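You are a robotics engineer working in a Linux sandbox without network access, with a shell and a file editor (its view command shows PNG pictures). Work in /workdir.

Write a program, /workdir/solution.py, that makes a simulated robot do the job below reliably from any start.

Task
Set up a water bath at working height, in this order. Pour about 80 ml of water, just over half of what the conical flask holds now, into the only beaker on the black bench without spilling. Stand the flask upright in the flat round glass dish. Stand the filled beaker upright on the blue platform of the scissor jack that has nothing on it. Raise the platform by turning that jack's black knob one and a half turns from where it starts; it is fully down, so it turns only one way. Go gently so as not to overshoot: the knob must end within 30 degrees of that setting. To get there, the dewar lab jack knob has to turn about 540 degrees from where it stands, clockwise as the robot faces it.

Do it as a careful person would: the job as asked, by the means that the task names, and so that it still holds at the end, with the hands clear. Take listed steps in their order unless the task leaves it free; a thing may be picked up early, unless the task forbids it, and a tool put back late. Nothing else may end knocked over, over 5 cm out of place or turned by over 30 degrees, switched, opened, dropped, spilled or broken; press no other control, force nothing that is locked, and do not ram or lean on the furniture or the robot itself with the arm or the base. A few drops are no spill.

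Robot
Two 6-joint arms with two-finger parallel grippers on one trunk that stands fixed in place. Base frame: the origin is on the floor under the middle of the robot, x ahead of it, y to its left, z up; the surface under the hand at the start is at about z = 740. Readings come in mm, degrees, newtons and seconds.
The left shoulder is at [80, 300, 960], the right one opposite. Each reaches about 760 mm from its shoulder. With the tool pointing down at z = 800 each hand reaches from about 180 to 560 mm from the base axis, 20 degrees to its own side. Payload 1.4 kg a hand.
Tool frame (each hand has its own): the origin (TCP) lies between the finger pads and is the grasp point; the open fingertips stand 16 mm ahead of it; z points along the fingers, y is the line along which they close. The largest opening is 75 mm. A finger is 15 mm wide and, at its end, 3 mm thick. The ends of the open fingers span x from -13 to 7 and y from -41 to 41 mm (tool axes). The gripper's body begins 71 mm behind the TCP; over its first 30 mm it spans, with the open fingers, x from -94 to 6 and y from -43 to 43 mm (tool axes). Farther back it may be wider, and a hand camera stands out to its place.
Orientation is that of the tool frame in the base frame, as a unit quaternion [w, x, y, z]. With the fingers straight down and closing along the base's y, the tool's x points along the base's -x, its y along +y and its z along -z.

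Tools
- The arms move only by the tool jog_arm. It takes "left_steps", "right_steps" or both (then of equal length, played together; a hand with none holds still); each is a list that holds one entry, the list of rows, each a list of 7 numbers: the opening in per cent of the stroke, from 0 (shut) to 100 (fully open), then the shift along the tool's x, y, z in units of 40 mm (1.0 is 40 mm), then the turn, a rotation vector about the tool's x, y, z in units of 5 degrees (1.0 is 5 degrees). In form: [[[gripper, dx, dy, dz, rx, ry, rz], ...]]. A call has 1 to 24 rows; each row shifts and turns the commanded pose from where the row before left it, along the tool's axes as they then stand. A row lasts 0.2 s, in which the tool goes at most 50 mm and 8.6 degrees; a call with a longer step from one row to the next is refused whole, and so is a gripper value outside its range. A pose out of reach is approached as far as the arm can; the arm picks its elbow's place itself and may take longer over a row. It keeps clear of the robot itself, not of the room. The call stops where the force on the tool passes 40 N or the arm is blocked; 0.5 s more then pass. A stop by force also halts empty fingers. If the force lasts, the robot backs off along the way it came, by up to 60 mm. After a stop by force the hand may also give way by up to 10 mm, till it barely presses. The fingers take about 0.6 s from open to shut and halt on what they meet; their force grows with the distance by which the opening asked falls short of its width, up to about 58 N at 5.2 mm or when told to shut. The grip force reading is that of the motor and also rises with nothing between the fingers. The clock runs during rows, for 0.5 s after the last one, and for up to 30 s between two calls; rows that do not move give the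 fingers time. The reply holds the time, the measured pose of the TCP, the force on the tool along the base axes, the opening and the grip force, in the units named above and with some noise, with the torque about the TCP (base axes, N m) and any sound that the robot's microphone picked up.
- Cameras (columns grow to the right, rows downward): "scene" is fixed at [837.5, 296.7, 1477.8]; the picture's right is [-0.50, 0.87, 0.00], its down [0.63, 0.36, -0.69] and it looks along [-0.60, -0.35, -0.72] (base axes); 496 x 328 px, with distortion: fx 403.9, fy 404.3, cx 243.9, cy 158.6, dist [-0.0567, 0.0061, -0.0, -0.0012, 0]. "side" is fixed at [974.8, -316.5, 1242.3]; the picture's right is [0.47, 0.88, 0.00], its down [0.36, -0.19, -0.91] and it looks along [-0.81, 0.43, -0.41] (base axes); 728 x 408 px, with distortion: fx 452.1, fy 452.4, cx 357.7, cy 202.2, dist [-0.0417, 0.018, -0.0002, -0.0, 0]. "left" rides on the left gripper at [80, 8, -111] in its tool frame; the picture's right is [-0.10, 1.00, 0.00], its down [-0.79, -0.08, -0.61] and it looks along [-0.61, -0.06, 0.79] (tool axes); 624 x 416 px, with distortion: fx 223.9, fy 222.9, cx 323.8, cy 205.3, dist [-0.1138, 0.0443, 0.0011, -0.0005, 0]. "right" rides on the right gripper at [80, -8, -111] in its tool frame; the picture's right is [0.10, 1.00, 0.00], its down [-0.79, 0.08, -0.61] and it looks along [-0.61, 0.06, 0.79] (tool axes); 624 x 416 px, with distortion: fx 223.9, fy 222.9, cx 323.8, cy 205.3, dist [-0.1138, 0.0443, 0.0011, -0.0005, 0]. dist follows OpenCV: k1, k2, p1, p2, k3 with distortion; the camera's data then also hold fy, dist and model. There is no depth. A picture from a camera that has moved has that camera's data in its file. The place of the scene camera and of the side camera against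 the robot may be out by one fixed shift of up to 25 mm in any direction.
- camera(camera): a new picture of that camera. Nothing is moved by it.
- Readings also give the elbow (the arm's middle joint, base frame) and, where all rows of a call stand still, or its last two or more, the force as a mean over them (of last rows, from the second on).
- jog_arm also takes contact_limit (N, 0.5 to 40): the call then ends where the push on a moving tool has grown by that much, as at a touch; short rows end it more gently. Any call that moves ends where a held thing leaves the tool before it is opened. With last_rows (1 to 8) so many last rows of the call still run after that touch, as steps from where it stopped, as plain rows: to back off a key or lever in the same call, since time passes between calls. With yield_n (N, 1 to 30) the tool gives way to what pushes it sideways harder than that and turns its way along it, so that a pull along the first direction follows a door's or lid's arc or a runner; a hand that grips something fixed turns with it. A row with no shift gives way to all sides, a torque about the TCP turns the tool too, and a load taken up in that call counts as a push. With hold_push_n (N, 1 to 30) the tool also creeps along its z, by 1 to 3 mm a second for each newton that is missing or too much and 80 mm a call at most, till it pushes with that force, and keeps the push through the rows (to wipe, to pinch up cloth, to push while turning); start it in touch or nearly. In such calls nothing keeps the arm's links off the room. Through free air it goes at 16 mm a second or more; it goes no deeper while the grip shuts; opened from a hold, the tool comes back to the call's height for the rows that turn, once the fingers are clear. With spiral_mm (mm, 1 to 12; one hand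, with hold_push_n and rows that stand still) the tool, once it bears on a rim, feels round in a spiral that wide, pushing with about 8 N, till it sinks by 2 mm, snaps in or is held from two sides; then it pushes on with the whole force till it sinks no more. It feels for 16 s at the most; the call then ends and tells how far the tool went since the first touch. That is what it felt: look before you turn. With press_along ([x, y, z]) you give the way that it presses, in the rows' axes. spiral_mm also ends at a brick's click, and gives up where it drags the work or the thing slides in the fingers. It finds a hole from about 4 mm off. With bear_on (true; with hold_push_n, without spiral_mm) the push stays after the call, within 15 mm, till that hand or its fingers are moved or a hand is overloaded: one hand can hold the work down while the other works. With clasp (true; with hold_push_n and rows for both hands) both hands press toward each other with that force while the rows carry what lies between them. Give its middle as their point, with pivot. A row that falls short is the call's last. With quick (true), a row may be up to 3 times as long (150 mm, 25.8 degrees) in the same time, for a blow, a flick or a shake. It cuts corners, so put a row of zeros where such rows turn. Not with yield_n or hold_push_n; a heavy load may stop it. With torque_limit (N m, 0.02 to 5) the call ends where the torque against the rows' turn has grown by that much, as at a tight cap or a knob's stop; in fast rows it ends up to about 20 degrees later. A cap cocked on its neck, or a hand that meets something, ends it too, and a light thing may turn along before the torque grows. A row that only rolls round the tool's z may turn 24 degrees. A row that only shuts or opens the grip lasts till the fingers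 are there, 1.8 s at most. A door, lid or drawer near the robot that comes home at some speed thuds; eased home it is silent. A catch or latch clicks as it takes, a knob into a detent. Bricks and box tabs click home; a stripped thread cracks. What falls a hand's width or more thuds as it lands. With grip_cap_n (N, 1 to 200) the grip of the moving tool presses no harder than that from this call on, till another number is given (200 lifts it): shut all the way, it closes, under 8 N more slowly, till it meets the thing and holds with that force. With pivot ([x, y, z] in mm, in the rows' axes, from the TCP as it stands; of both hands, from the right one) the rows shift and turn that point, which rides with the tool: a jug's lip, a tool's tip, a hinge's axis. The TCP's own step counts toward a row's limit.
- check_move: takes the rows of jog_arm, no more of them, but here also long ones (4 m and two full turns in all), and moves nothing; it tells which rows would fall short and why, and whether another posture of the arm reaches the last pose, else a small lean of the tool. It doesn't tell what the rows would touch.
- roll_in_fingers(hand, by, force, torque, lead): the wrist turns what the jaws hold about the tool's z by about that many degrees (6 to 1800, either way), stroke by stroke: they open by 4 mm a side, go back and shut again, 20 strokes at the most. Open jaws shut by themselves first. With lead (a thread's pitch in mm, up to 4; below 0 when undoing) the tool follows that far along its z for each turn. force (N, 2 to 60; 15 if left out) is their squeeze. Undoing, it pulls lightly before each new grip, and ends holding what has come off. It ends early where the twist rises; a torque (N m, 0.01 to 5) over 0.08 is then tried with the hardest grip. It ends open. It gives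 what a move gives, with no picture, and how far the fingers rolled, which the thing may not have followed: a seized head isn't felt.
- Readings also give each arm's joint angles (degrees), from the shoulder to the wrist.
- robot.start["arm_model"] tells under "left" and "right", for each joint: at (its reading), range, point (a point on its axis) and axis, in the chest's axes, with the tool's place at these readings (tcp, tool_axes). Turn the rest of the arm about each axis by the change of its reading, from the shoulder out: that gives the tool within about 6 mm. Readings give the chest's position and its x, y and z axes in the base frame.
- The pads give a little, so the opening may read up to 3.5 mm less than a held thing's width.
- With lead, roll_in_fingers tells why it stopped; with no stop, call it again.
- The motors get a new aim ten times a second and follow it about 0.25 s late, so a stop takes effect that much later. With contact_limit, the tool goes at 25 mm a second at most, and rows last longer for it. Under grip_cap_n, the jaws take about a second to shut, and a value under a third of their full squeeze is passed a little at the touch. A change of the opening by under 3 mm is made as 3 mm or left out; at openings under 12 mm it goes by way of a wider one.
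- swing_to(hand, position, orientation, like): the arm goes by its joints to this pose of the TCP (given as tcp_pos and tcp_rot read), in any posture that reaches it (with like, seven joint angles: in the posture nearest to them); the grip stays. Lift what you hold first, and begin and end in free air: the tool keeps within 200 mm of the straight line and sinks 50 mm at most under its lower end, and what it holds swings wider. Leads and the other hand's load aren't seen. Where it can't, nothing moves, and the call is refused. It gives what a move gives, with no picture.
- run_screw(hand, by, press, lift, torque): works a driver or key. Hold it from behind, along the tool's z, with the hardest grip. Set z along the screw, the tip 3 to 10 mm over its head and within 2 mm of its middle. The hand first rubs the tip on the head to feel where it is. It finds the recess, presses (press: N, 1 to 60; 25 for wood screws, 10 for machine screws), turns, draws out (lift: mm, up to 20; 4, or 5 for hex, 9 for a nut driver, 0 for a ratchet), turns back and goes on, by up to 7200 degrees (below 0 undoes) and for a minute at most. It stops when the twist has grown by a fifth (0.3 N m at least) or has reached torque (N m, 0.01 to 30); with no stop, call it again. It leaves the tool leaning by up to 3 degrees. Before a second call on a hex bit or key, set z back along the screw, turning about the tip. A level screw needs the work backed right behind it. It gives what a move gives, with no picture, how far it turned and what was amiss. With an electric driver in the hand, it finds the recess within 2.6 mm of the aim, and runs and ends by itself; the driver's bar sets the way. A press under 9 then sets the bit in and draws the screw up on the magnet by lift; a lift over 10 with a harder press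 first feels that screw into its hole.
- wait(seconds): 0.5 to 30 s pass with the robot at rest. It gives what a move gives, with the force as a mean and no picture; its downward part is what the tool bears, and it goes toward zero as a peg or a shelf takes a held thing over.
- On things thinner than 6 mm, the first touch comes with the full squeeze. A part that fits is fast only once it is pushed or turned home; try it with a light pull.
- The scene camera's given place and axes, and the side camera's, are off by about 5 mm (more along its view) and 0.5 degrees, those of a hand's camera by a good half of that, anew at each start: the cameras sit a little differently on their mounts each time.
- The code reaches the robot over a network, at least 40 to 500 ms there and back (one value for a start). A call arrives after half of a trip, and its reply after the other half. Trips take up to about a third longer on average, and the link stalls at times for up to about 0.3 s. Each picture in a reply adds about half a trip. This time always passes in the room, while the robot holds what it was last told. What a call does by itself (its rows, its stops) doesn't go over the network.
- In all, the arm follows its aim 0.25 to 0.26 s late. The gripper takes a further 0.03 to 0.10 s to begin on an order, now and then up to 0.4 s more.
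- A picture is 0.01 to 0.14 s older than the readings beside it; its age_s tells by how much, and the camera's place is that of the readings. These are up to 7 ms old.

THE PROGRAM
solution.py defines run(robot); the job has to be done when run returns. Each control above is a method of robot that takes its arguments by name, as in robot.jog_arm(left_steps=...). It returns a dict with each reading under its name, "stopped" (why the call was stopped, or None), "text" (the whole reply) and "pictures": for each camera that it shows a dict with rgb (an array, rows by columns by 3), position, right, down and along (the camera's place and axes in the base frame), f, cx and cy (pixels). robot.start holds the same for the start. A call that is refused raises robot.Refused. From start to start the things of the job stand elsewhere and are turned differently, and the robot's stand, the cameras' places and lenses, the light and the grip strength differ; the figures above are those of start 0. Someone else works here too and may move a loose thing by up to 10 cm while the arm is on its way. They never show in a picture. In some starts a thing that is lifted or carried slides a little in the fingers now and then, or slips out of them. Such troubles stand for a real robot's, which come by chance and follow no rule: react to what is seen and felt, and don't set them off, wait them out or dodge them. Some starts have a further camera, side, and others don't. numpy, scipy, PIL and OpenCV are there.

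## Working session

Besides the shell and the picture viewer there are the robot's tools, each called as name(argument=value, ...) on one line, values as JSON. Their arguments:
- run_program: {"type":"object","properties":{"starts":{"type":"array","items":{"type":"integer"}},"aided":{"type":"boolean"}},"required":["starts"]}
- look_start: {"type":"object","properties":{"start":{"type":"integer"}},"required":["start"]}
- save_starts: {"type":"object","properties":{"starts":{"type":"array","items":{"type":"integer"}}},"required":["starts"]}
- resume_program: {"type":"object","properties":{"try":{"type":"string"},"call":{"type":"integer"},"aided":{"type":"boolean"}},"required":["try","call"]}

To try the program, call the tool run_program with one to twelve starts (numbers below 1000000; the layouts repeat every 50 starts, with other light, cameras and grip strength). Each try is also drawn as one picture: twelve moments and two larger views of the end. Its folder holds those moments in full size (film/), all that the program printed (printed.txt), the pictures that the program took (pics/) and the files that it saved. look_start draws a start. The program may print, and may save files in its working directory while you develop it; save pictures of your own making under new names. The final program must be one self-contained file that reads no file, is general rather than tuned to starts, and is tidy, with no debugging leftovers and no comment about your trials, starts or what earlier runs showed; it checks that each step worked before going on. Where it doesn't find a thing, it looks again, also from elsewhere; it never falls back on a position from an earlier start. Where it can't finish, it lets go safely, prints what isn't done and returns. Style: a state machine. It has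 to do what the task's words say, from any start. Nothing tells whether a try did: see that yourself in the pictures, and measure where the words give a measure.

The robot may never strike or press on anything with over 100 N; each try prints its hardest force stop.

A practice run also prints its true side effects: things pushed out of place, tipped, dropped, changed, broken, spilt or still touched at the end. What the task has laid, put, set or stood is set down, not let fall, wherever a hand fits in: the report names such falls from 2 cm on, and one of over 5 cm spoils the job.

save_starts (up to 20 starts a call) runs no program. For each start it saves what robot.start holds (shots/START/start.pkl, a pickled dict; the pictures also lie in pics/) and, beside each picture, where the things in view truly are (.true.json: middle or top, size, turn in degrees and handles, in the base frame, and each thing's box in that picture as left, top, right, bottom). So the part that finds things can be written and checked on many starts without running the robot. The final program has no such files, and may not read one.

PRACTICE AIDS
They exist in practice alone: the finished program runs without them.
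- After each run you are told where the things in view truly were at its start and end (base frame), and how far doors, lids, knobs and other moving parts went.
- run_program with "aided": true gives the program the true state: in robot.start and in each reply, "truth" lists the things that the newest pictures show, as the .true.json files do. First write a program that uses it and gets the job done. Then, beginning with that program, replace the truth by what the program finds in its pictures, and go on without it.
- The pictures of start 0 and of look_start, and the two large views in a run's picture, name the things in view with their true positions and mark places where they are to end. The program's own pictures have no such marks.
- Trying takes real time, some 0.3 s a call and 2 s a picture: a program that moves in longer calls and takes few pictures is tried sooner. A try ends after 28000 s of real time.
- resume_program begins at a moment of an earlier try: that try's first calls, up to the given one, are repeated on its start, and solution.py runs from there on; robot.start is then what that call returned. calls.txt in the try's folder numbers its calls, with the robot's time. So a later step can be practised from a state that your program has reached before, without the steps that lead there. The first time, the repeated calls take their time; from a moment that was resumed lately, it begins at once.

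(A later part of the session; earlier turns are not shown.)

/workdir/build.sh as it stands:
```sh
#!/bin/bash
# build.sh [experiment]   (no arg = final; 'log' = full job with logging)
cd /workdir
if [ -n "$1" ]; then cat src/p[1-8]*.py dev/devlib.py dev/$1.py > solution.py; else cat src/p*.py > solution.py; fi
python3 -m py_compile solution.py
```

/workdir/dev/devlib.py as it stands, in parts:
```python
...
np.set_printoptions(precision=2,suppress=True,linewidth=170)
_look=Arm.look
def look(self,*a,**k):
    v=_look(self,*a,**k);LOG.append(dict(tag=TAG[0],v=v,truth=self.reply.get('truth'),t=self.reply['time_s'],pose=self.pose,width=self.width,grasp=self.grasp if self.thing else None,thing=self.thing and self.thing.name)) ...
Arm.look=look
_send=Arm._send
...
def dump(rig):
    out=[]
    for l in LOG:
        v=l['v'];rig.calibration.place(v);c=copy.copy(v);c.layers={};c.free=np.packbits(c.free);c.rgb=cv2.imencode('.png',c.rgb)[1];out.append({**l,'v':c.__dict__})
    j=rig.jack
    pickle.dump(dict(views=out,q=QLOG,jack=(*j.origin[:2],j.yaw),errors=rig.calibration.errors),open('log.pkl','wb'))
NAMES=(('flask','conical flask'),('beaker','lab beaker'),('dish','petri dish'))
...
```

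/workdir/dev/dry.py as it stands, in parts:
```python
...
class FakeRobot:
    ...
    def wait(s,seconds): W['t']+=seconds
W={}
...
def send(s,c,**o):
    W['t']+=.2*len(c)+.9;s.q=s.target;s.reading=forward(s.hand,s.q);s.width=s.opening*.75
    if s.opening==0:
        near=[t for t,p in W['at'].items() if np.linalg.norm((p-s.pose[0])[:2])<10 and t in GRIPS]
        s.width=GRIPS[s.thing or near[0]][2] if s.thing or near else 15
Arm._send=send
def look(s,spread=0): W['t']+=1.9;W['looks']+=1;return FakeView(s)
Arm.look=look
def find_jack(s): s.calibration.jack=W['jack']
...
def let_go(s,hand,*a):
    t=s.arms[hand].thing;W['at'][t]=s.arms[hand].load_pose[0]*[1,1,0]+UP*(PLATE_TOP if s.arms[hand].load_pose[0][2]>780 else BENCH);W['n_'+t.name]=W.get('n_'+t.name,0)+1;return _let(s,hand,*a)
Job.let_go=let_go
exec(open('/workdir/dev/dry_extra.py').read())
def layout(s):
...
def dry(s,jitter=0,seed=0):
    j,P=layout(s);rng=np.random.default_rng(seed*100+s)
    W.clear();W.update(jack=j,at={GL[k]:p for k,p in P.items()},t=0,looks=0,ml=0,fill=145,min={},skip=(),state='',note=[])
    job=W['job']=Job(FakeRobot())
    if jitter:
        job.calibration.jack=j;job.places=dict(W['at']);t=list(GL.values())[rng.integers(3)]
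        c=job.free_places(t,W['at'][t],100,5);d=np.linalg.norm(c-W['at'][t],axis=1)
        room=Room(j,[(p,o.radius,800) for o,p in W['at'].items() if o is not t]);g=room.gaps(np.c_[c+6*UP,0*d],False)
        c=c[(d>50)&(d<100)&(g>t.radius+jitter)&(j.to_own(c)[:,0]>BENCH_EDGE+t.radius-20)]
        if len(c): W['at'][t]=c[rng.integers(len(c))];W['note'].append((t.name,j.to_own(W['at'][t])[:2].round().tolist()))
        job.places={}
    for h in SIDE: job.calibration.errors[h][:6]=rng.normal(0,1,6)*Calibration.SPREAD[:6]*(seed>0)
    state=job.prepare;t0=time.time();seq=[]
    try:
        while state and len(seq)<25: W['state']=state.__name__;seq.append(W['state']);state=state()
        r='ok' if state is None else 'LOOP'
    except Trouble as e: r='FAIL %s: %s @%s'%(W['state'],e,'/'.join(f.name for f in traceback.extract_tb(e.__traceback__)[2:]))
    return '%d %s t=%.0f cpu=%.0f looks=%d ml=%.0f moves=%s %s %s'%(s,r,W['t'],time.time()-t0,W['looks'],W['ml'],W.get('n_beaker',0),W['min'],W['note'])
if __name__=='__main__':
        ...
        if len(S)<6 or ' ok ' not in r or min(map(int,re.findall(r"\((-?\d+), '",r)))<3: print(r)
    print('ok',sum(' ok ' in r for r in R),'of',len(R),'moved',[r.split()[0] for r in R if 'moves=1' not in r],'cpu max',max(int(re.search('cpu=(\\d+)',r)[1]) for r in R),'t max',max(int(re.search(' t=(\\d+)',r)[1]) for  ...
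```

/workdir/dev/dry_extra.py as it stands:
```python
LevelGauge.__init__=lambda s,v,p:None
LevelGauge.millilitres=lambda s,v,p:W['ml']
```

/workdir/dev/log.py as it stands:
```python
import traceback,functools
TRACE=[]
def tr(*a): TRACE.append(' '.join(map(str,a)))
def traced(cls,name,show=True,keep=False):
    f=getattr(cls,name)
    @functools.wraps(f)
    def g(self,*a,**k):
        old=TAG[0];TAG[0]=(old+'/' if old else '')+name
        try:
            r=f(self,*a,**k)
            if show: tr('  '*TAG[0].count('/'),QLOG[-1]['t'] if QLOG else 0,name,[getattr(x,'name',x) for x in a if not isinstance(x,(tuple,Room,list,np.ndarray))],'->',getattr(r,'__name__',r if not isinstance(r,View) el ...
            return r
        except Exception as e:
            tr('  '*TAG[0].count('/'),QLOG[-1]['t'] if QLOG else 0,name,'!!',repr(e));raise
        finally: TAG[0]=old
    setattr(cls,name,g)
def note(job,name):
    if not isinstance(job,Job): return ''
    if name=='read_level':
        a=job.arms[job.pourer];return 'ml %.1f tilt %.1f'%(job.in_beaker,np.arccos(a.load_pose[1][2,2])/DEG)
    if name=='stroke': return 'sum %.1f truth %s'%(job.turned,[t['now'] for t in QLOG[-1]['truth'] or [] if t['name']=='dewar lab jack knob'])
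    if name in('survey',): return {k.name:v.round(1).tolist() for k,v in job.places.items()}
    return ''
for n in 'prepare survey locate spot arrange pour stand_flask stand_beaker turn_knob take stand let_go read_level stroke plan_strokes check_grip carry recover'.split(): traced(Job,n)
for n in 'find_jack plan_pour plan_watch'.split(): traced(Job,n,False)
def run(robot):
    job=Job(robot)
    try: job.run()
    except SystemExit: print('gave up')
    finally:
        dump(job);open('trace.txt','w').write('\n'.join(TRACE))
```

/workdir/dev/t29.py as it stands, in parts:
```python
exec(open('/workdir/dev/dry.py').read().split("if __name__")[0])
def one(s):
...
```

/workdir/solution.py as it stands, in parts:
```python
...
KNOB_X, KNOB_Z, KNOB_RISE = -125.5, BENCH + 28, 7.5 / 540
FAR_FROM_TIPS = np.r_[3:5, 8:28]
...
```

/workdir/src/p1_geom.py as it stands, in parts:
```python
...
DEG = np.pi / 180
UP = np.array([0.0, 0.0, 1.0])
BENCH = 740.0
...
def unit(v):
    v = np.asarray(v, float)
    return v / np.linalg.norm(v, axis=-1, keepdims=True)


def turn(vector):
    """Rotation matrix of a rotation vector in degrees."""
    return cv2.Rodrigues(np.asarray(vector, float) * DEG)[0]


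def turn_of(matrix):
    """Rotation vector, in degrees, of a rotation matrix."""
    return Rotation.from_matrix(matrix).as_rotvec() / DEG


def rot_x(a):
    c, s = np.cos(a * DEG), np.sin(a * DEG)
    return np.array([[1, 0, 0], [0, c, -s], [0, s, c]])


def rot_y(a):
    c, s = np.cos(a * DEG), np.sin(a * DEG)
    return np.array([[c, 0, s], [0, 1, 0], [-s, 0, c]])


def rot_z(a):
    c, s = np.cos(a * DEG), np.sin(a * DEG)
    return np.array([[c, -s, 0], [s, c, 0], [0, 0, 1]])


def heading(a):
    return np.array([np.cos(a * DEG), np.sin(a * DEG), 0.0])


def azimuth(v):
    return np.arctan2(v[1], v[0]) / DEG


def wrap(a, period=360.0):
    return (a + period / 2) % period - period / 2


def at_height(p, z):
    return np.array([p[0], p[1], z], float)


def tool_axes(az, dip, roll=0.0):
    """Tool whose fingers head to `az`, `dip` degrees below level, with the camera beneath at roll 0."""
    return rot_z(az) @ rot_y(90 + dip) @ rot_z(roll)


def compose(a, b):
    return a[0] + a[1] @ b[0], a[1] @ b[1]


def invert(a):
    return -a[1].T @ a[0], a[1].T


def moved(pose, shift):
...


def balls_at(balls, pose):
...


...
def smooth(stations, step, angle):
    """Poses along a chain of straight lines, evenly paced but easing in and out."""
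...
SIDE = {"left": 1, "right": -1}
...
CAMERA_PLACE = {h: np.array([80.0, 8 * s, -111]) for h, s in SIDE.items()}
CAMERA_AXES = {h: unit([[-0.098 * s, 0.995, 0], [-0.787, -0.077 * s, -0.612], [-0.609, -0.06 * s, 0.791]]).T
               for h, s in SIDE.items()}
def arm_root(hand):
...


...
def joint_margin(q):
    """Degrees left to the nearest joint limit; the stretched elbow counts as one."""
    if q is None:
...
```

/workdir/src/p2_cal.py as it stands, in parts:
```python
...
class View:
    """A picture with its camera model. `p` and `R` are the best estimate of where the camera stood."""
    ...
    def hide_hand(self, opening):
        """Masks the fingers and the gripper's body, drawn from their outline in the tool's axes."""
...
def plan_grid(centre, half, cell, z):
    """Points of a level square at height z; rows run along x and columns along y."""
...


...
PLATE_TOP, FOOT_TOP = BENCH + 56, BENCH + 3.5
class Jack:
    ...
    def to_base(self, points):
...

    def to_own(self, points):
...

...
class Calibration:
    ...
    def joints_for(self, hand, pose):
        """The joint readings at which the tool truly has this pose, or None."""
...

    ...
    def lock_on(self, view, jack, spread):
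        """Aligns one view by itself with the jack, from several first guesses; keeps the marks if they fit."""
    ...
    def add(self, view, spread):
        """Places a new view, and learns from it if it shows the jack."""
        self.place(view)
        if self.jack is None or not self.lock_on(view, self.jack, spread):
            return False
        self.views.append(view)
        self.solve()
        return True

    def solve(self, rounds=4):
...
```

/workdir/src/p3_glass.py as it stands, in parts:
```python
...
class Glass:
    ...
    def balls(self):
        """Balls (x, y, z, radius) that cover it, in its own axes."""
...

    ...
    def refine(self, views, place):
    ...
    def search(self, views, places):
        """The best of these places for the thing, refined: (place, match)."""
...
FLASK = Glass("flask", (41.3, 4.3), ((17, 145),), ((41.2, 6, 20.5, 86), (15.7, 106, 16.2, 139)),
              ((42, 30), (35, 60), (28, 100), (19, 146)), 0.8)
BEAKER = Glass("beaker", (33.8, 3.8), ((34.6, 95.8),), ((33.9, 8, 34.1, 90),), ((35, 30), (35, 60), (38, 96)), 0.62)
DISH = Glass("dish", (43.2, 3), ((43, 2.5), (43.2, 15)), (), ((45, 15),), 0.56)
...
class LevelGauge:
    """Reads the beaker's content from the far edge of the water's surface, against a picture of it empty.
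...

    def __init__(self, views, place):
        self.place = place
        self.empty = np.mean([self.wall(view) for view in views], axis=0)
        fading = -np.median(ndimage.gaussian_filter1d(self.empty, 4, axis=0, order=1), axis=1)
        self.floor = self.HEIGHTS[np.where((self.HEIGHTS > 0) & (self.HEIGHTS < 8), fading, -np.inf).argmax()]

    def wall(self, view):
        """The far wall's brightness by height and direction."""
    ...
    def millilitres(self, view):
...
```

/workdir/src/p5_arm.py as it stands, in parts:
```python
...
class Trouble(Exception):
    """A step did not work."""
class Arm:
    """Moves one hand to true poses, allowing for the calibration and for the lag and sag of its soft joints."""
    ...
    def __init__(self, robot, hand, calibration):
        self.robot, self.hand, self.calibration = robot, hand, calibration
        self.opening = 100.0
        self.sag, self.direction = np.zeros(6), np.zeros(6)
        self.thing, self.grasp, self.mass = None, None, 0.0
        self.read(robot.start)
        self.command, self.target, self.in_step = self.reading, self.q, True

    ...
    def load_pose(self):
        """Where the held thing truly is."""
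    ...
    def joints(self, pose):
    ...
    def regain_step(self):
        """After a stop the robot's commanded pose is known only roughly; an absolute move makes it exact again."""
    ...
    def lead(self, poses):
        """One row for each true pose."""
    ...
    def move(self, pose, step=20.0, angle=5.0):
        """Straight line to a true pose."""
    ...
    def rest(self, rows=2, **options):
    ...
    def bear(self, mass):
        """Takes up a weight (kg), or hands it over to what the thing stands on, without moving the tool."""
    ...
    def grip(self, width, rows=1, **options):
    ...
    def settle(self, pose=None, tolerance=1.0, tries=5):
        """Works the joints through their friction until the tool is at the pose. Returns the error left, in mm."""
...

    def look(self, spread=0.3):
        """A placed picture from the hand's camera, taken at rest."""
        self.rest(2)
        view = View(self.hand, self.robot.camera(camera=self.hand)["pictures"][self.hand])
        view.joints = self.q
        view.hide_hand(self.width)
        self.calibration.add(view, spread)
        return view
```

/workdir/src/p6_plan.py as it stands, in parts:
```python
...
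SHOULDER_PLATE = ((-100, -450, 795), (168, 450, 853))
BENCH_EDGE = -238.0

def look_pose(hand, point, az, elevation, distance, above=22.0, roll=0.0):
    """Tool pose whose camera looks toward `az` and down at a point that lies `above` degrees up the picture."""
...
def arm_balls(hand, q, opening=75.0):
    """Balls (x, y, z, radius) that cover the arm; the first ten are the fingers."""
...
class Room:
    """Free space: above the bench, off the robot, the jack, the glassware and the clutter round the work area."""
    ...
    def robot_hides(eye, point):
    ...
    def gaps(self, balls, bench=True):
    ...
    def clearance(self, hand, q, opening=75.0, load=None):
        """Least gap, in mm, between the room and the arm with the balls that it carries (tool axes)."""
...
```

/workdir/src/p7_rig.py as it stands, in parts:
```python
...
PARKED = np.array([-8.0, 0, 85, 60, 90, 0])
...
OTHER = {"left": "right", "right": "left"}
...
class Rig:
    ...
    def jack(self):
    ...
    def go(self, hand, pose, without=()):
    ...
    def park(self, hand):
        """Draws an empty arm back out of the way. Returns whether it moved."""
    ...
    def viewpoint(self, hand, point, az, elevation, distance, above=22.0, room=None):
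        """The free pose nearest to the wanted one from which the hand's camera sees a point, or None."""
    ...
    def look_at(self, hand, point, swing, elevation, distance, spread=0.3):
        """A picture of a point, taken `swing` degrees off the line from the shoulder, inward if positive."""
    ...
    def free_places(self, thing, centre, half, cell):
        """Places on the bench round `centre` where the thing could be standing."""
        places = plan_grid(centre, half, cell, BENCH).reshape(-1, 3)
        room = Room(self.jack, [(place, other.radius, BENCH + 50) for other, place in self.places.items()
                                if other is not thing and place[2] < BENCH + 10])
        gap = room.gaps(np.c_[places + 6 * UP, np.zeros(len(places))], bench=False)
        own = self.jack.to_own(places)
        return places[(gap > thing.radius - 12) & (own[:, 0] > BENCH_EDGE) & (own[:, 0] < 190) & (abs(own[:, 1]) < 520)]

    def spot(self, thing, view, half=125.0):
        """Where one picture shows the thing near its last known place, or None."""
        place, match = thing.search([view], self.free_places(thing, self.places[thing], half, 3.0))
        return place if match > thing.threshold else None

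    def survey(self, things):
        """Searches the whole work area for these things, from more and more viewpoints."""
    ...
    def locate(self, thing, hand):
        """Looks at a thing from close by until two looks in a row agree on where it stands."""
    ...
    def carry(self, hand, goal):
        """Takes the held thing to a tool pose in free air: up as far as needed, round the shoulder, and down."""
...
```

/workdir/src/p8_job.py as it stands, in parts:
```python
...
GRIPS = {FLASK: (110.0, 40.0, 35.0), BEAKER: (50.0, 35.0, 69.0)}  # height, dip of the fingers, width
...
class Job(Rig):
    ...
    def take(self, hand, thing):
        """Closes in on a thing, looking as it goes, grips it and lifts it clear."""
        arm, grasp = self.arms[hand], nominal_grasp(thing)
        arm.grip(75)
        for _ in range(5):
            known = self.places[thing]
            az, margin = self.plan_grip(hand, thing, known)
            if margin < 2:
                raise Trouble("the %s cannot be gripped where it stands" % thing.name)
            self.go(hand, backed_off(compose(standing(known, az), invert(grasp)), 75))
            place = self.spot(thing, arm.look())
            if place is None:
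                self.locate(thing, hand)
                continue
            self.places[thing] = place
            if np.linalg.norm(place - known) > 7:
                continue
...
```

```bash
cd /workdir; cp -r src dev/src_013; python3 - <<'E'
s=open('src/p5_arm.py').read()
i=s.index('    def look(self')
s=s[:i]+'''    def glance(self):
        """A picture from the hand's camera, placed by the calibration as it stands."""
        view = View(self.hand, self.robot.camera(camera=self.hand)["pictures"][self.hand])
        view.joints = self.q
        view.hide_hand(self.width)
        self.calibration.place(view)
        return view

    def look(self, spread=0.3):
        """A picture taken at rest; where it shows the jack, it also improves the calibration."""
        self.rest(2)
        view = self.glance()
        self.calibration.add(view, spread)
        return view
'''
s=s.replace('self.thing, self.grasp, self.mass = None, None, 0.0','self.thing, self.grasp, self.taken_from, self.mass = None, None, None, 0.0')
open('src/p5_arm.py','w').write(s)
s=open('src/p2_cal.py').read()
s=s.replace('''        """Places a new view, and learns from it if it shows the jack."""
        self.place(view)
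        if self.jack is None or not self.lock_on(view, self.jack, spread):
            return False
        self.views.append(view)
        self.solve()
        return True
''','''        """Places a new view, and learns from it if it shows the jack."""
        self.place(view)
        if self.jack is not None and self.lock_on(view, self.jack, spread):
            self.views.append(view)
            self.solve()
''')
open('src/p2_cal.py','w').write(s)
s=open('src/p3_glass.py').read()
s=s.replace('''    def __init__(self, views, place):
        self.place = place
        self.empty = np.mean([self.wall(view) for view in views], axis=0)
        fading = -np.median(ndimage.gaussian_filter1d(self.empty, 4, axis=0, order=1), axis=1)
        self.floor = self.HEIGHTS[np.where((self.HEIGHTS > 0) & (self.HEIGHTS < 8), fading, -np.inf).argmax()]
''','''    def __init__(self, views, place, dry):
        self.place, self.floor = place, 2.75
        self.empty = np.mean([self.wall(view) for view in views], axis=0)
        if dry:
            fading = -np.median(ndimage.gaussian_filter1d(self.empty, 4, axis=0, order=1), axis=1)
            self.floor = self.HEIGHTS[np.where((self.HEIGHTS > 0) & (self.HEIGHTS < 6), fading, -np.inf).argmax()]
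        else:
            self.empty[:] = np.median(self.empty[self.HEIGHTS > 42], axis=0)
''')
open('src/p3_glass.py','w').write(s)
s=open('src/p7_rig.py').read()
s=s.replace('''        place, match = thing.search([view], self.free_places(thing, self.places[thing], half, 3.0))
        return''','''        known = self.places[thing]
        places = self.free_places(thing, known, half, 3.0) if known[2] == BENCH else plan_grid(known, 45, 3.0, known[2])
        place, match = thing.search([view], places.reshape(-1, 3))
        return''')
s=s.replace("if other is not thing and place[2] < BENCH + 10])","if other is not thing and place[2] < BENCH + 20])")
open('src/p7_rig.py','w').write(s)
E
git mv 2>/dev/null; rm src/p8_job.py
cat > src/p8_hands.py <<'E'


# ---------------------------------------------------------------- handling the glassware

GRIP_HEIGHT, GRIP_WIDTH = {FLASK: 116.0, BEAKER: 50.0}, {FLASK: 33.0, BEAKER: 69.0}
AZIMUTHS = sorted(range(-110, 111, 10), key=abs)
SIGHT_DIP = 35.0  # with flatter fingers the camera loses sight of a thing's foot


def nominal_grasp(thing, dip):
    """The thing's pose in the tool's axes, with the fingers `dip` degrees below level; its own x is where they head."""
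    return invert((GRIP_HEIGHT[thing] * UP, tool_axes(0, dip)))


def dip_of(grasp):
    return -np.arcsin(grasp[1][2, 2]) / DEG


def holding(place, az, grasp):
    """The tool's pose when what it holds is upright at a place, and the fingers head to `az`."""
    return compose((place, rot_z(az)), invert(grasp))


def backed_off(pose, distance):
    return moved(pose, -distance * pose[1][:, 2])


def sighting(thing, place, az, grasp):
    """The pose short of a grip from which the camera shows the whole thing."""
    return backed_off(holding(place, az, nominal_grasp(thing, max(dip_of(grasp), SIGHT_DIP))), 75)


def apart(a, b):
    return np.linalg.norm((a - b)[:2])


class Hands(Rig):
    """Takes things and stands them down."""

    def plan_grip(self, hand, thing, place, grasp):
        """From which azimuth the hand can take the thing at a place, or leave it there: (azimuth, margin)."""
        bearing = azimuth(place - arm_root(hand))
        there = [other for other, known in self.places.items() if other is thing or apart(known, place) < 25]

        def poses_of(az):
            pose = holding(place, az, grasp)
            return pose, backed_off(pose, 75), moved(pose, 30 * UP), sighting(thing, place, az, grasp)

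        return self.best(hand, [bearing + a for a in AZIMUTHS], poses_of, self.room(hand, there, PARKED), plenty=20)

    def plan_transfer(self, thing, goals, hands, dips):
        """The first hand, dip and goal with room to take the thing from its place to there, else the roomiest."""
        best = (None, 2.0)
        for hand, dip in itertools.product(hands, dips):
            grasp = nominal_grasp(thing, dip)
            at_start = self.plan_grip(hand, thing, self.places[thing], grasp)[1]
            for goal in goals if at_start > best[1] else ():
                margin = min(at_start, self.plan_grip(hand, thing, goal, grasp)[1])
                if margin >= 12:
                    return hand, dip, goal
                if margin > best[1]:
                    best = ((hand, dip, goal), margin)
        if best[0] is None:
            raise Trouble("there is no room to move the %s" % thing.name)
        return best[0]

    def close_in(self, hand, thing, grasp):
        """Brings the open fingers round a thing, looking as it goes. Returns the azimuth to which they head."""
        arm = self.arms[hand]
        for _ in range(5):
            known = self.places[thing]
            az, margin = self.plan_grip(hand, thing, known, grasp)
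            if margin < 2:
                raise Trouble("the %s cannot be gripped where it stands" % thing.name)
            self.go(hand, sighting(thing, known, az, grasp))
            place = self.spot(thing, arm.look())
            if place is None:
                self.locate(thing, hand)
                continue
            self.places[thing] = place
            if apart(place, known) > 7:
                continue
            arm.move(backed_off(holding(place, az, grasp), 45), 10)
            arm.settle(tolerance=1.5, tries=3)
            nearer, match = thing.refine([arm.look()], place)
            if match > 0.6 * thing.threshold and apart(nearer, place) < 4:
                self.places[thing] = (place + nearer) / 2
                arm.move(holding(self.places[thing], az, grasp), 7)
                arm.settle(tolerance=2, tries=2)
                return az
            arm.move(sighting(thing, place, az, grasp), 10)
        raise Trouble("the %s does not stay in place" % thing.name)

    def take(self, hand, thing, dip, mass):
        """Grips a thing and lifts it clear."""
        arm, grasp = self.arms[hand], nominal_grasp(thing, dip)
        arm.grip(75)
        az = self.close_in(hand, thing, grasp)
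        arm.grip(0, rows=2)
        if abs(arm.width - GRIP_WIDTH[thing]) > 5:
            raise Trouble("the fingers missed the %s" % thing.name)
        arm.thing, arm.taken_from = thing, self.places.pop(thing)
        place, axes = compose(invert(arm.pose), (arm.taken_from, rot_z(az)))
        arm.grasp = (place * [1, 0, 1], rot_y(turn_of(axes @ grasp[1].T)[1]) @ grasp[1])
        arm.target = arm.joints(arm.pose)
        arm.bear(mass)
        arm.move(holding(arm.taken_from + 28 * UP, az, arm.grasp), 8)
        self.check_grip(hand)

    def check_grip(self, hand):
        """Makes sure that the thing is still held, and notes how it lies in the fingers. Returns the picture."""
        arm = self.arms[hand]
        view = arm.look()
        if arm.width < GRIP_WIDTH[arm.thing] - 7:
            raise Trouble("the %s has slipped out" % arm.thing.name)
        if dip_of(arm.grasp) > SIGHT_DIP - 10:
            fit_in_hand(arm.thing, view, arm.pose, arm.grasp)
        return view

    def stand(self, hand, place, tolerance=2.5):
        """Sets the held thing down upright at a place."""
        arm = self.arms[hand]
        az, margin = self.plan_grip(hand, arm.thing, place, arm.grasp)
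        if margin < 0:
            raise Trouble("the %s cannot be set down there" % arm.thing.name)
        self.carry(hand, holding(place + 25 * UP, az, arm.grasp))
        self.check_grip(hand)
        arm.move(holding(place + 8 * UP, az, arm.grasp), 6)
        arm.settle(tolerance=tolerance, tries=4)
        arm.move(holding(place, az, arm.grasp), 3)
        self.let_go(hand, place)

    def let_go(self, hand, place):
        """Hands the weight over to the support, opens the fingers and draws them away."""
        arm = self.arms[hand]
        arm.bear(0.0)
        self.places[arm.thing], arm.thing = place, None
        arm.grip(75, rows=2)
        arm.move(backed_off(arm.aim, 75), 8)

    def free_hand(self, hand):
        """After trouble: stands down what the hand still holds, or else opens it and draws it back."""
        arm = self.arms[hand]
        arm.rest(2)
        if arm.thing is not None and arm.width > GRIP_WIDTH[arm.thing] - 7:
            arm.regain_step()
            return self.stand(hand, arm.taken_from)
        if arm.thing is not None:
            self.places[arm.thing], arm.thing = at_height(arm.load_pose[0], BENCH), None
            arm.bear(0.0)
        if arm.opening < 100 or self.room(hand).clearance(hand, arm.q, arm.width) < 5:
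            arm.grip(34 if self.at_the_knob(hand) else 75, rows=2)
            arm.move(backed_off(arm.aim, 60), 8)
        arm.regain_step()

    def at_the_knob(self, hand):
        return np.linalg.norm(self.jack.to_own(self.arms[hand].pose[0]) - [KNOB_X, 0, KNOB_Z]) < 60
E
cat > src/p9_job.py <<'E'


# ---------------------------------------------------------------- the job

WANTED_ML, WANTED_TURN = 80.0, 540.0
FLASK_KG, BEAKER_KG = 0.26, 0.09  # as they stand at the start
POURING_DIPS, FLASK_DIPS, BEAKER_DIPS = (15, 25, 40), (55, 40, 70), (35, 45)
POISED = (55.0, 62.0)  # tilt and extra height at which the flask arrives over the beaker
BRIMMING, STEEPEST = 70.0, 104.0  # tilts between which the water runs
POUR_SWEEP = ((96.0, 0.0), POISED, (80.0, 0.0), (55.0, 0.0), (68.0, 0.0))
IN_DISH = 10.0  # the flask's foot is as wide as the dish, and comes to rest this high in it


def pouring(beaker, way, grasp, tilt, higher=0.0):
    """The tool's pose with the flask's lip over the beaker, tipped toward the azimuth way[0] and spun by way[1]."""
    az, spin = way
    tip = turn(tilt * heading(az + 90))
    above_rim = np.interp(tilt, (50, 60, 70, 80, 90), (64, 49, 38, 30, 26)) + higher
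    lip = beaker + (BEAKER.height + above_rim) * UP + 2 * heading(az)
    return compose((lip - tip @ (145 * UP + 16 * heading(az)), tip @ rot_z(az + spin)), invert(grasp))


def at_knob(jack, angle, side, turned=0.0, radius=28.0):
    """Tool pose with the fingers on the knob's two faces, `angle` degrees from straight above toward the jack's left."""
    outward = jack.R @ rot_x(-angle)[:, 2]
    closing = side * jack.R[:, 0]
    centre = jack.to_base([KNOB_X, 0, KNOB_Z + KNOB_RISE * turned])
    return centre + radius * outward, np.c_[np.cross(outward, closing), closing, -outward]


class Job(Hands):
    """A state machine: each state does one step, checks it, and returns the state that follows."""

    ATTEMPTS = 10

    def __init__(self, robot):
        super().__init__(robot)
        self.pourer, self.helper, self.pouring_dip = "right", "left", POURING_DIPS[0]
        self.poured, self.turned, self.first_phase = 0.0, 0.0, None
        self.open_steps = [("pouring 80 ml into the beaker", self.arrange, [FLASK, BEAKER, DISH]),
                           ("standing the flask in the dish", self.stand_flask, [FLASK, BEAKER, DISH]),
                           ("standing the beaker on the jack", self.stand_beaker, [BEAKER]),
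                           ("turning the knob", self.turn_knob, [])]

    def run(self):
        state, troubles = self.prepare, 0
        while state is not None:
            try:
                state = state()
            except (Trouble, self.robot.Refused) as trouble:
                print("Trouble:", trouble)
                troubles += 1
                state = self.recover if troubles < self.ATTEMPTS else None
        self.withdraw()
        for name, *_ in self.open_steps:
            print("Not done:", name)

    # ---- states

    def prepare(self):
        self.find_jack()
        self.survey([FLASK, BEAKER, DISH])
        self.pourer = "left" if self.jack.to_own(self.places[FLASK])[1] > 0 else "right"
        self.helper = OTHER[self.pourer]
        return self.next_step

    def next_step(self):
        return self.open_steps[0][1] if self.open_steps else None

    def step_done(self):
        del self.open_steps[0]
        return self.next_step

    def recover(self):
        """Frees the hands and takes stock of the bench again."""
        if self.calibration.jack is None:
            return self.prepare
        for hand in SIDE:
            self.free_hand(hand)
        for hand in SIDE:
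            self.park(hand)
        loose = [thing for thing in self.open_steps[0][2] if self.places.get(thing, BENCH * UP)[2] == BENCH]
        if loose:
            self.survey(loose)
        return self.next_step

    def arrange(self):
        """Sees that the beaker stands where the flask can be tipped over it."""
        flask = self.places[FLASK]
        self.pouring_dip = self.plan_transfer(FLASK, [flask], [self.pourer], POURING_DIPS)[1]
        grasp, place = nominal_grasp(FLASK, self.pouring_dip), self.locate(BEAKER, self.helper)
        if self.plan_pour(place, grasp, 9):
            return self.pour
        hand, dip, _ = self.plan_transfer(BEAKER, [place], [self.helper], BEAKER_DIPS)
        spots = self.jack.to_base(plan_grid((-50, 0), 300, 20, BENCH).reshape(-1, 3))
        free = self.room(hand, [BEAKER], PARKED).gaps(np.c_[spots + 20 * UP, np.full(len(spots), BEAKER.radius)], False) > 22
        spots = sorted(spots[free & (self.jack.to_own(spots)[:, 0] > BENCH_EDGE + 45)], key=lambda spot: apart(spot, place))
        for needed, spot in itertools.product((14, 9), spots):
            if self.plan_grip(hand, BEAKER, spot, nominal_grasp(BEAKER, dip))[1] > needed and self.plan_pour(spot, grasp, needed):
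                self.take(hand, BEAKER, dip, BEAKER_KG + self.poured / 1000)
                self.stand(hand, spot)
                self.locate(BEAKER, hand)
                return self.pour
        raise Trouble("there is no place to pour")

    def pour(self):
        arm, watcher = self.arms[self.pourer], self.arms[self.helper]
        if arm.thing is None:
            self.take(self.pourer, FLASK, self.pouring_dip, FLASK_KG - self.poured / 1000)
        known = self.places[BEAKER]
        plan = self.plan_pour(known, arm.grasp, 9) or self.plan_pour(known, arm.grasp, 3)
        if not plan:
            return self.put_flask_back
        way, watch = plan
        self.go(self.helper, watch)
        self.carry(self.pourer, pouring(known, way, arm.grasp, *POISED))
        self.check_grip(self.pourer)
        beaker = self.spot(BEAKER, watcher.look())
        if beaker is None or apart(beaker, known) > 8:
            self.locate(BEAKER, self.helper)
            return self.pour
        self.places[BEAKER] = beaker
        try:
            filled = self.fill(beaker, way)
        finally:
            self.tip_to(beaker, way, POISED[0], 2.5)
            arm.move(pouring(beaker, way, arm.grasp, *POISED), 12)
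        if not filled:
            return self.pour
        self.step_done()
        return self.put_flask_back

    def put_flask_back(self):
        self.stand(self.pourer, self.arms[self.pourer].taken_from)
        return self.next_step

    def stand_flask(self):
        """Takes the flask anew with steep fingers, so that the camera shows its foot, and lowers it into the dish."""
        self.park(self.helper)
        dish = self.locate(DISH, self.pourer) if self.places[FLASK][2] == BENCH else self.places[DISH]
        hand, dip, _ = self.plan_transfer(FLASK, [dish + IN_DISH * UP], [self.pourer, self.helper], FLASK_DIPS)
        self.take(hand, FLASK, dip, FLASK_KG - self.poured / 1000)
        for _ in range(4):
            known = self.places[DISH]
            self.carry(hand, self.plan_dish_view(hand))
            dish = self.spot(DISH, self.check_grip(hand))
            if dish is not None:
                self.places[DISH] = dish
                if apart(dish, known) < 7:
                    self.stand(hand, dish + IN_DISH * UP, 1.0)
                    return self.check_flask
        raise Trouble("the dish does not stay in sight")

    def check_flask(self):
        for swing in (-25, 30):
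            self.look_at(self.pourer, self.places[FLASK] + 40 * UP, swing, 45, 260)
        self.park(self.pourer)
        return self.step_done

    def stand_beaker(self):
        hand = self.helper
        self.locate(BEAKER, hand)
        toward = unit(at_height(arm_root(hand) - self.jack.origin, 0))
        goals = [at_height(self.jack.origin + offset * toward, PLATE_TOP) for offset in (0, 15, 30)]
        hand, dip, goal = self.plan_transfer(BEAKER, goals, [self.helper, self.pourer], BEAKER_DIPS)
        self.take(hand, BEAKER, dip, BEAKER_KG + self.poured / 1000)
        self.stand(hand, goal)
        seen = self.spot(BEAKER, self.arms[hand].look())
        return self.step_done

    def turn_knob(self):
        for hand in SIDE:
            self.park(hand)
        hand, side, first, last = self.plan_strokes()
        watcher, watch = self.plan_knob_view(hand, side, first, last)
        self.arms[hand].grip(34)
        for _ in range(40):
            self.go(watcher, watch)
            self.read_knob(self.arms[watcher])
            left = WANTED_TURN - self.turned
            if abs(left) < 8:
                return self.step_done
            stroke, middle = left / np.ceil(abs(left) / (first - last)), (first + last) / 2
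            self.stroke(hand, side, middle + stroke / 2, middle - stroke / 2)
        raise Trouble("the knob does not follow the hand")

    def withdraw(self):
        """Leaves both hands empty and clear, as far as that can be done safely."""
        for action, hand in itertools.product((self.free_hand, self.park) if self.open_steps else (self.park,), SIDE):
            try:
                action(hand)
            except (Trouble, self.robot.Refused) as trouble:
                print("Trouble:", trouble)

    # ---- pouring

    def plan_pour(self, beaker, grasp, needed):
        """A way of tipping the flask over a beaker, and a pose to watch it from, with this margin; or None.

        The stream runs more forward than sideways of the hand, so that it misses the lower finger.
        """
        hand = self.pourer
        room = self.room(hand, [FLASK, BEAKER], PARKED)
        room.posts.append((beaker, 27, BENCH + 80))
        bearing, load = azimuth(beaker - arm_root(hand)), balls_at(FLASK.balls(), grasp)
        ways = [(bearing + side * a, -side * spin) for spin in (30, 40) for a in range(50, 141, 10) for side in (1, -1)]
        sweeps = [[pouring(beaker, way, grasp, *stage) for stage in POUR_SWEEP] for way in ways]
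        margins = np.array([self.margin(hand, sweep, room, 35, load, needed) for sweep in sweeps])
        for i in np.argsort(-np.minimum(margins, 15), kind="stable")[:8]:
            if margins[i] > needed:
                watch = self.plan_watch(beaker, np.array([np.vstack([
                    arm_balls(hand, self.arms[hand].joints(pose), 35), balls_at(load, pose)]) for pose in sweeps[i]]))
                if watch is not None:
                    return ways[i], watch
        return None

    def plan_watch(self, beaker, swept):
        """A pose from which the helper's camera sees the water rise, clear of the pouring arm's sweep; or None."""
        hand, point = self.helper, beaker + 25 * UP
        room = self.room(hand, [BEAKER])
        room.posts.append((beaker, BEAKER.radius, BENCH + BEAKER.height))
        room.other_arm = np.vstack([room.other_arm, *swept])
        sight = Room(self.jack, other_arm=np.vstack(swept[[0, 2]]))
        options = []
        for az in azimuth(beaker - arm_root(hand)) + np.arange(-90, 91, 15):
            behind = np.array([[*(beaker + d * heading(az + a) + 2 * UP), 0] for d in (60, 105) for a in (-15, 15)])
            backdrop = min(sight.gaps(behind, False).min(), 0) / 2
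            options += [(distance / 20 + abs(roll) / 20 + elevation / 4 - backdrop, az, elevation, distance, 25, roll)
                        for elevation in (28, 36) for distance in (240, 280, 320) for roll in (0, -40, 40)]
        for _, *option in sorted(options):
            pose = look_pose(hand, point, *option)
            if self.margin(hand, [pose], room, enough=8) > 8:
                eye = pose[0] + pose[1] @ CAMERA_PLACE[hand]
                line = np.array([[*(point + (eye - point) * t), 15] for t in np.linspace(0.2, 0.9, 8)])
                if sight.gaps(line, False).min() > 0:
                    return pose
        return None

    def tip_to(self, beaker, way, tilt, pace):
        """Tips the flask about its lip, by `pace` degrees a row."""
        arm = self.arms[self.pourer]
        now = np.arccos(compose(arm.aim, arm.grasp)[1][2, 2]) / DEG
        stations = [pouring(beaker, way, arm.grasp, t) for t in np.linspace(now, tilt, int(abs(tilt - now) / 5) + 2)]
        arm.lead(smooth([arm.aim] + stations, 4 * pace, pace))

    def fill(self, beaker, way):
        """Tips the flask little by little until the beaker holds enough. Returns False if the beaker is moved."""
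        arm, watcher = self.arms[self.pourer], self.arms[self.helper]
        tilt = BRIMMING
        self.tip_to(beaker, way, tilt, 2.5)
        arm.settle(tolerance=3, tries=2)
        views = [watcher.glance() for _ in range(2)]
        place, match = BEAKER.refine(views, beaker)
        gauge = LevelGauge(views, place, self.poured == 0)

        def read(pause, count):
            self.robot.wait(seconds=pause)
            views = [watcher.glance() for _ in range(count)]
            if BEAKER.refine(views[-1:], place)[1] < 0.55 * BEAKER.threshold:
                return False
            self.poured = float(np.median([gauge.millilitres(view) for view in views]))
            arm.mass = FLASK_KG - self.poured / 1000
            return True

        while match > 0.7 * BEAKER.threshold and tilt < STEEPEST:
            tilt += 1.8 if self.poured == 0 else np.clip((WANTED_ML - self.poured) / 25, 0.4, 1.3)
            self.tip_to(beaker, way, tilt, 0.5)
            if not read(*((1.0, 1) if self.poured < 45 else (2.5, 2))):
                return False
            if self.poured > WANTED_ML - 3:
                self.tip_to(beaker, way, tilt - 7, 1.5)
                if not read(5.0, 3):
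                    return False
                if self.poured > WANTED_ML - 5:
                    return True
        if tilt < STEEPEST:
            return False
        raise Trouble("the water does not run")

    # ---- the dish

    def plan_dish_view(self, hand):
        """A tool pose near the dish from which the camera sees it past the held flask."""
        arm, dish = self.arms[hand], self.places[DISH]
        az = self.plan_grip(hand, FLASK, dish + IN_DISH * UP, arm.grasp)[0]
        if az is None:
            raise Trouble("the dish is out of reach")
        rim = dish + np.array([50 * heading(a) for a in range(0, 360, 30)])

        def poses_of(option):
            swing, ahead, aside, height = option
            pose = holding(dish + rot_z(az + swing) @ [ahead, aside, height], az + swing, arm.grasp)
            eye = pose[0] + pose[1] @ CAMERA_PLACE[hand]
            seen = (rim - eye) @ pose[1] @ CAMERA_AXES[hand]
            seen = seen[:, :2] / seen[:, 2:]
            clear = (seen[:, 1] > -0.95).all() and (seen[:, 1] < -0.1).all() and (abs(seen[:, 0]) < 1.2).all()
            return [pose] if clear and not Room.robot_hides(eye, dish) else [moved(pose, 1e4 * UP)]

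        options = [(swing, ahead, aside, height) for height in (30, 65, 100) for swing in (0, -20, 20, -45, 45)
                   for ahead in (0, -30, -60, -90, -130) for aside in (-110, 110)]
        option, margin = self.best(hand, options, poses_of, self.room(hand, other=PARKED), arm.width, arm.load_balls, 15)
        if margin < 3:
            raise Trouble("the dish cannot be seen with the flask in hand")
        return poses_of(option)[0]

    # ---- the knob

    def plan_strokes(self):
        """The hand, the way round it is held, and the first and last angle of its longest free stroke."""
        best = (None, 1, 0, 0)
        for hand, side in itertools.product(SIDE, (1, -1)):
            room, free = self.room(hand, other=PARKED), []
            for angle in range(-50, 56, 5):
                q, clear = (self.calibration.joints_for(hand, at_knob(self.jack, angle, side, 0, r)) for r in (28, 73))
                if min(joint_margin(q), joint_margin(clear)) > 5 and room.gaps(arm_balls(hand, q, 20)[FAR_FROM_TIPS]).min() > 8:
                    free.append(angle)
                    if free[-1] - free[0] > best[2] - best[3]:
                        best = (hand, side, free[-1], free[0])
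                else:
                    free = []
        if best[2] - best[3] < 20:
            raise Trouble("the knob is out of reach")
        return best

    def plan_knob_view(self, hand, side, first, last):
        """The hand and pose that see the knob's face best; the idle hand has to keep clear of the strokes."""
        centre, idle_room = self.jack.to_base([KNOB_FACE, 0, KNOB_Z]), self.room(OTHER[hand])
        idle_room.other_arm = np.vstack([arm_balls(hand, self.arms[hand].joints(at_knob(self.jack, a, side, 0, r)), 34)
                                         for a in np.linspace(first, last, 6) for r in (28, 73)])
        options = []
        for watcher, room, bonus in ((OTHER[hand], idle_room, 0.1), (hand, None, 0.0)):
            pose = self.viewpoint(watcher, centre, self.jack.yaw, 30, 230, 30, room)
            if pose is not None:
                facing = unit(centre - pose[0] - pose[1] @ CAMERA_PLACE[watcher]) @ self.jack.R[:, 0]
                options.append((facing + bonus, watcher, pose))
        if not options:
            raise Trouble("the knob cannot be seen")
        return max(options, key=lambda option: option[0])[1:]

    def read_knob(self, arm):
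        """Corrects the count of degrees turned by where the knob's lobes are seen."""
        arm.rest(2)
        phase, match = lobe_phase(arm.glance(), self.jack, KNOB_Z + KNOB_RISE * self.turned)
        if match > 0.4:
            if self.first_phase is None:
                self.first_phase = phase - self.turned
            self.turned += wrap(phase - self.first_phase - self.turned, 360 / LOBES)

    def stroke(self, hand, side, first, last):
        """Pinches the knob's faces, swings the hand round its axis, and lets go."""
        arm = self.arms[hand]

        def pose(angle, radius=28.0, more=0.0):
            return at_knob(self.jack, angle, side, self.turned + more, radius)

        def angle_now():
            outward = -arm.pose[1][:, 2] @ self.jack.R
            return np.arctan2(outward[1], outward[2]) / DEG

        if self.at_the_knob(hand):
            arm.lead(smooth([arm.aim] + [pose(a, 55) for a in np.linspace(angle_now(), first, 6)], 15, 6))
        else:
            self.go(hand, pose(first, 73))
        arm.move(pose(first), 7)
        arm.settle(tolerance=2.5, tries=2)
        arm.grip(0, rows=2)
        if not 10 < arm.width < 24:
            raise Trouble("the fingers missed the knob")
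        before = angle_now()
        try:
            arm.lead(smooth([pose(a, more=first - a) for a in np.linspace(first, last, 13)], 10, 4))
        finally:
            self.turned += 0.97 * (before - angle_now())
        arm.grip(34, rows=2)
        arm.move(pose(last, 55), 9)


def run(robot):
    Job(robot).run()
E
sed -i 's/p\[1-8\]/p[1-9]/' build.sh; sed -i 's/< 60$/< 66/' src/p8_hands.py
python3 - <<'E'
s=open('/workdir/dev/dry.py').read()
s=s.replace("t in GRIPS]","t in GRIP_WIDTH]").replace("GRIPS[s.thing or near[0]][2]","GRIP_WIDTH[s.thing or near[0]]")
s=s.replace("Arm.look=look","Arm.look=Arm.glance=look")
s=s.replace("W['at'][t]=s.arms[hand].load_pose[0]*[1,1,0]+UP*(PLATE_TOP if s.arms[hand].load_pose[0][2]>780 else BENCH)","W['at'][t]=a[0]")
open('/workdir/dev/dry.py','w').write(s)
open('/workdir/dev/dry_extra.py','w').write('''LevelGauge.__init__=lambda s,v,p,d:None
LevelGauge.millilitres=lambda s,v:W['ml']
def fit_in_hand(thing,view,tool,grasp): return grasp,1.
def lobe_phase(view,jack,h):
    W['kv']=(view.name,int(np.arccos(unit(jack.to_base([KNOB_FACE,0,h])-view.p)@jack.R[:,0])/DEG));return W['job'].turned%(360/7),1.
''')
s=open('/workdir/dev/dry.py').read()
s=s.replace("len(seq)<25","len(seq)<35").replace("W['min'],W['note'])","W['min'],W['note']+[W.get('kv')])")
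s=s.replace("'cpu max'","'knob views',sorted(int(a) for r in R for a in re.findall(r\"t', (\\d+)\\)\\]\",r)),'cpu max'")
open('/workdir/dev/dry.py','w').write(s)
E
time OMP_NUM_THREADS=1 python3 dev/dry.py 'range(50)'
```

```text
multiprocessing.pool.RemoteTraceback: 
"""
Traceback (most recent call last):
  File "/workdir/dev/dry.py", line 66, in dry
    while state and len(seq)<35: W['state']=state.__name__;seq.append(W['state']);state=state()
                                                                                        ~~~~~^^
  File "/workdir/src/p9_job.py", line 174, in turn_knob
    hand, side, first, last = self.plan_strokes()
                              ~~~~~~~~~~~~~~~~~^^
  File "/workdir/src/p9_job.py", line 315, in plan_strokes
    if min(joint_margin(q), joint_margin(clear)) > 5 and room.gaps(arm_balls(hand, q, 20)[FAR_FROM_TIPS]).min() > 8:
                                                                                          ^^^^^^^^^^^^^
NameError: name 'FAR_FROM_TIPS' is not defined
"""

The above exception was the direct cause of the following exception:

Traceback (most recent call last):
  File "/workdir/dev/dry.py", line 74, in <module>
    R=p.starmap(dry,[(s,jit,seed) for s in S],1)
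NameError: name 'FAR_FROM_TIPS' is not defined

real	0m30.662s
user	0m59.392s
sys	0m0.372s
```

```bash
cd /workdir; sed -i 's/^BENCH_EDGE = -238.0$/BENCH_EDGE = -238.0\nFAR_FROM_TIPS = np.r_[3:5, 8:28]  # among the balls that cover an arm/' src/p6_plan.py; time OMP_NUM_THREADS=1 python3 dev/dry.py 'range(50)'
```

```text
4 ok t=520 cpu=2 looks=59 ml=78 moves=1 {'joint': (1, 'go<check_flask'), 'body': (9, 'move<stand_beaker'), 'arms': (24, 'tip_to<pour')} [('right', 28)]
ok 50 of 50 moved ['0', '3', '5', '7', '8', '13', '15', '19', '20', '23', '26', '27', '28', '31', '32', '33', '35', '38', '41', '42', '43', '46', '48', '49'] knob views [28, 28, 28, 28, 28, 28, 28, 28, 28, 28, 28, 28, 28, 28, 28, 28, 28, 28, 28, 28, 28, 28, 28, 28, 28, 28, 28, 28, 28, 28, 28, 28, 28, 28, 28, 28, 28, 28, 28, 28, 28, 28, 28, 28, 28, 34, 34, 34, 34, 34] cpu max 3 t max 844
real	0m42.227s
user	1m21.913s
sys	0m0.249s
```

```bash
cd /workdir; python3 - <<'E'
s=open('dev/devlib.py').read()
s=s.replace("_look=Arm.look","_look=Arm.glance").replace("Arm.look=look","Arm.glance=look").replace("truth=self.reply.get('truth'),t=self.reply['time_s'],pose=self.pose,width","truth=LAST[0].get('truth'),t=LAST[0]['time_s'],pose=self.pose,width")
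s=s.replace("LOG=[];","LOG=[];LAST=[{}];")
s+='''class Spy:
    def __init__(s,r): s.r=r;s.start=r.start;s.Refused=r.Refused
    def __getattr__(s,n):
        f=getattr(s.r,n)
        def g(**k):
            LAST[0]=f(**k);return LAST[0]
        return g
'''
open('dev/devlib.py','w').write(s)
open('dev/trace.py','w').write('''import traceback,functools
TRACE=[];JOB=[None]
def tr(*a): TRACE.append('  '*TAG[0].count('/')+'%.0f '%LAST[0].get('time_s',0)+' '.join(map(str,a)))
def tv(name,key):
    for r in [LAST[0]]+QLOG[::-1][:30]:
        for t in r.get('truth') or []:
            if t['name']==name: return t.get(key)
def traced(cls,name,show=True):
    f=getattr(cls,name)
    @functools.wraps(f)
    def g(self,*a,**k):
        old=TAG[0];TAG[0]=(old+'/' if old else '')+name
        try:
            r=f(self,*a,**k)
            if show: tr(name,[getattr(x,'name',x) for x in a if isinstance(x,(str,Glass,int))],'->',getattr(r,'__name__',r if not isinstance(r,View) else ''),note(self,name))
            return r
        except Exception as e:
            tr(name,'!!',repr(e));raise
        finally: TAG[0]=old
    setattr(cls,name,g)
def note(job,name):
    if name=='read_knob': return 'KNOB sum %.1f truth %s'%(job.turned,tv('dewar lab jack knob','now'))
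    if name=='survey': return {k.name:v.round(1).tolist() for k,v in job.places.items()}
    if name=='let_go': return [(n[:7],tv(n,'centre'),tv(n,'tilt')) for k,n in NAMES]
    if name in('take','check_grip'): return [(a.width,round(dip_of(a.grasp),1)) for a in job.arms.values() if a.thing]
    return ''
for n in 'prepare survey locate spot arrange pour fill put_flask_back stand_flask check_flask stand_beaker turn_knob take stand let_go read_knob plan_strokes check_grip recover free_hand withdraw'.split(): traced(Job,n)
for n in 'find_jack plan_pour plan_watch carry stroke close_in tip_to'.split(): traced(Job,n,False)
_ml=LevelGauge.millilitres
def millilitres(s,v):
    r=_ml(s,v);a=JOB[0].arms[JOB[0].pourer];tr('ML %.1f floor %.2f tilt %.1f true %s'%(r,s.floor,np.arccos(a.load_pose[1][2,2])/DEG,tv('conical flask','tilt')));return r
LevelGauge.millilitres=millilitres
_fit=fit_in_hand
def fit_in_hand(thing,view,tool,grasp):
    g,m=_fit(thing,view,tool,grasp);tr('FIT',thing.name,'foot shift',((g[0]-grasp[0])@grasp[1]).round(1),'ddip %.1f m %.2f'%(dip_of(g)-dip_of(grasp),m),'true tilt',tv(dict(NAMES)[thing.name],'tilt'));return g,m
_lp=lobe_phase
def lobe_phase(*a):
    r=_lp(*a);tr('lobes %.0f m %.2f'%r);return r
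def finish(job):
    dump(job);open('trace.txt','w').write('\\n'.join(TRACE)+'\\n')
''')
open('dev/log.py','w').write('''def run(robot):
    job=JOB[0]=Job(Spy(robot))
    try: job.run()
    finally: finish(job)
''')
open('dev/e6.py','w').write('''def run(robot):
    job=JOB[0]=Job(Spy(robot))
    try:
        job.prepare();del job.open_steps[0];job.stand_flask();job.check_flask();h=job.pourer;arm=job.arms[h]
        def show(tag):
            f,d=tv('conical flask','centre'),tv('petri dish','centre');print(tag,'flask-dish',np.array(f)-d,'z',f[2],'tilt',tv('conical flask','tilt'),'dish',d,tv('petri dish','tilt'),'F',arm.force)
        show('straight')
        for off in ((3,0),(0,5),(-8,0),None):
            f=np.array(tv('conical flask','centre'),float)
            job.take(h,FLASK,55,.26)
            job.carry(h,job.plan_dish_view(h));dish=job.places[DISH]=job.spot(DISH,job.check_grip(h))
            if off: job.stand(h,dish+[*off,IN_DISH],1.0);job.check_flask();show(off);job.places[FLASK]=job.places[FLASK]
        az=job.plan_grip(h,FLASK,dish+IN_DISH*UP,arm.grasp)[0]
        job.carry(h,holding(dish+35*UP,az,arm.grasp));arm.move(holding(dish+18*UP,az,arm.grasp),5);arm.settle();arm.move(holding(dish+10*UP,az,arm.grasp),3);arm.bear(0);arm.glance();show('down')
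        for push in (6,12):
            arm.read(job.robot.jog_arm(**{h+'_steps':[[[0,0,0,0,0,0,0]]*10]},hold_push_n=push,press_along=(arm.pose[1].T@-UP).tolist()));print(arm.reply['text'][:300]);arm.glance();show('push %d'%push)
        job.robot.jog_arm(**{h+'_steps':[[[100,0,0,0,0,0,0]]*3+[[100,0,0,-.3,0,0,0]]*6]});arm.glance();show('end')
    finally: finish(job)
''')
open('dev/e7.py','w').write('''def run(robot):
    job=JOB[0]=Job(Spy(robot))
    try:
        job.run();print('gauge',job.poured)
        h=job.helper;arm=job.arms[h];job.places[BEAKER]=job.places[BEAKER]+13*UP;job.take(h,BEAKER,35,.17)
        p=holding(np.array([470,300,BENCH+130.]),0,arm.grasp);job.carry(h,p)
        p=(p[0],tool_axes(0,5));arm.move(p)
        s=1
        arm._send([(arm.command[0],arm.command[1]@rot_z(a)) for a in range(3,116,3)]);job.robot.wait(seconds=15);arm.glance()
    finally: finish(job)
''')
s=open('build.sh').read().replace('dev/devlib.py dev/$1.py','dev/devlib.py dev/trace.py dev/$1.py');open('build.sh','w').write(s)
E
./build.sh e6
```

```text
(no output)
```

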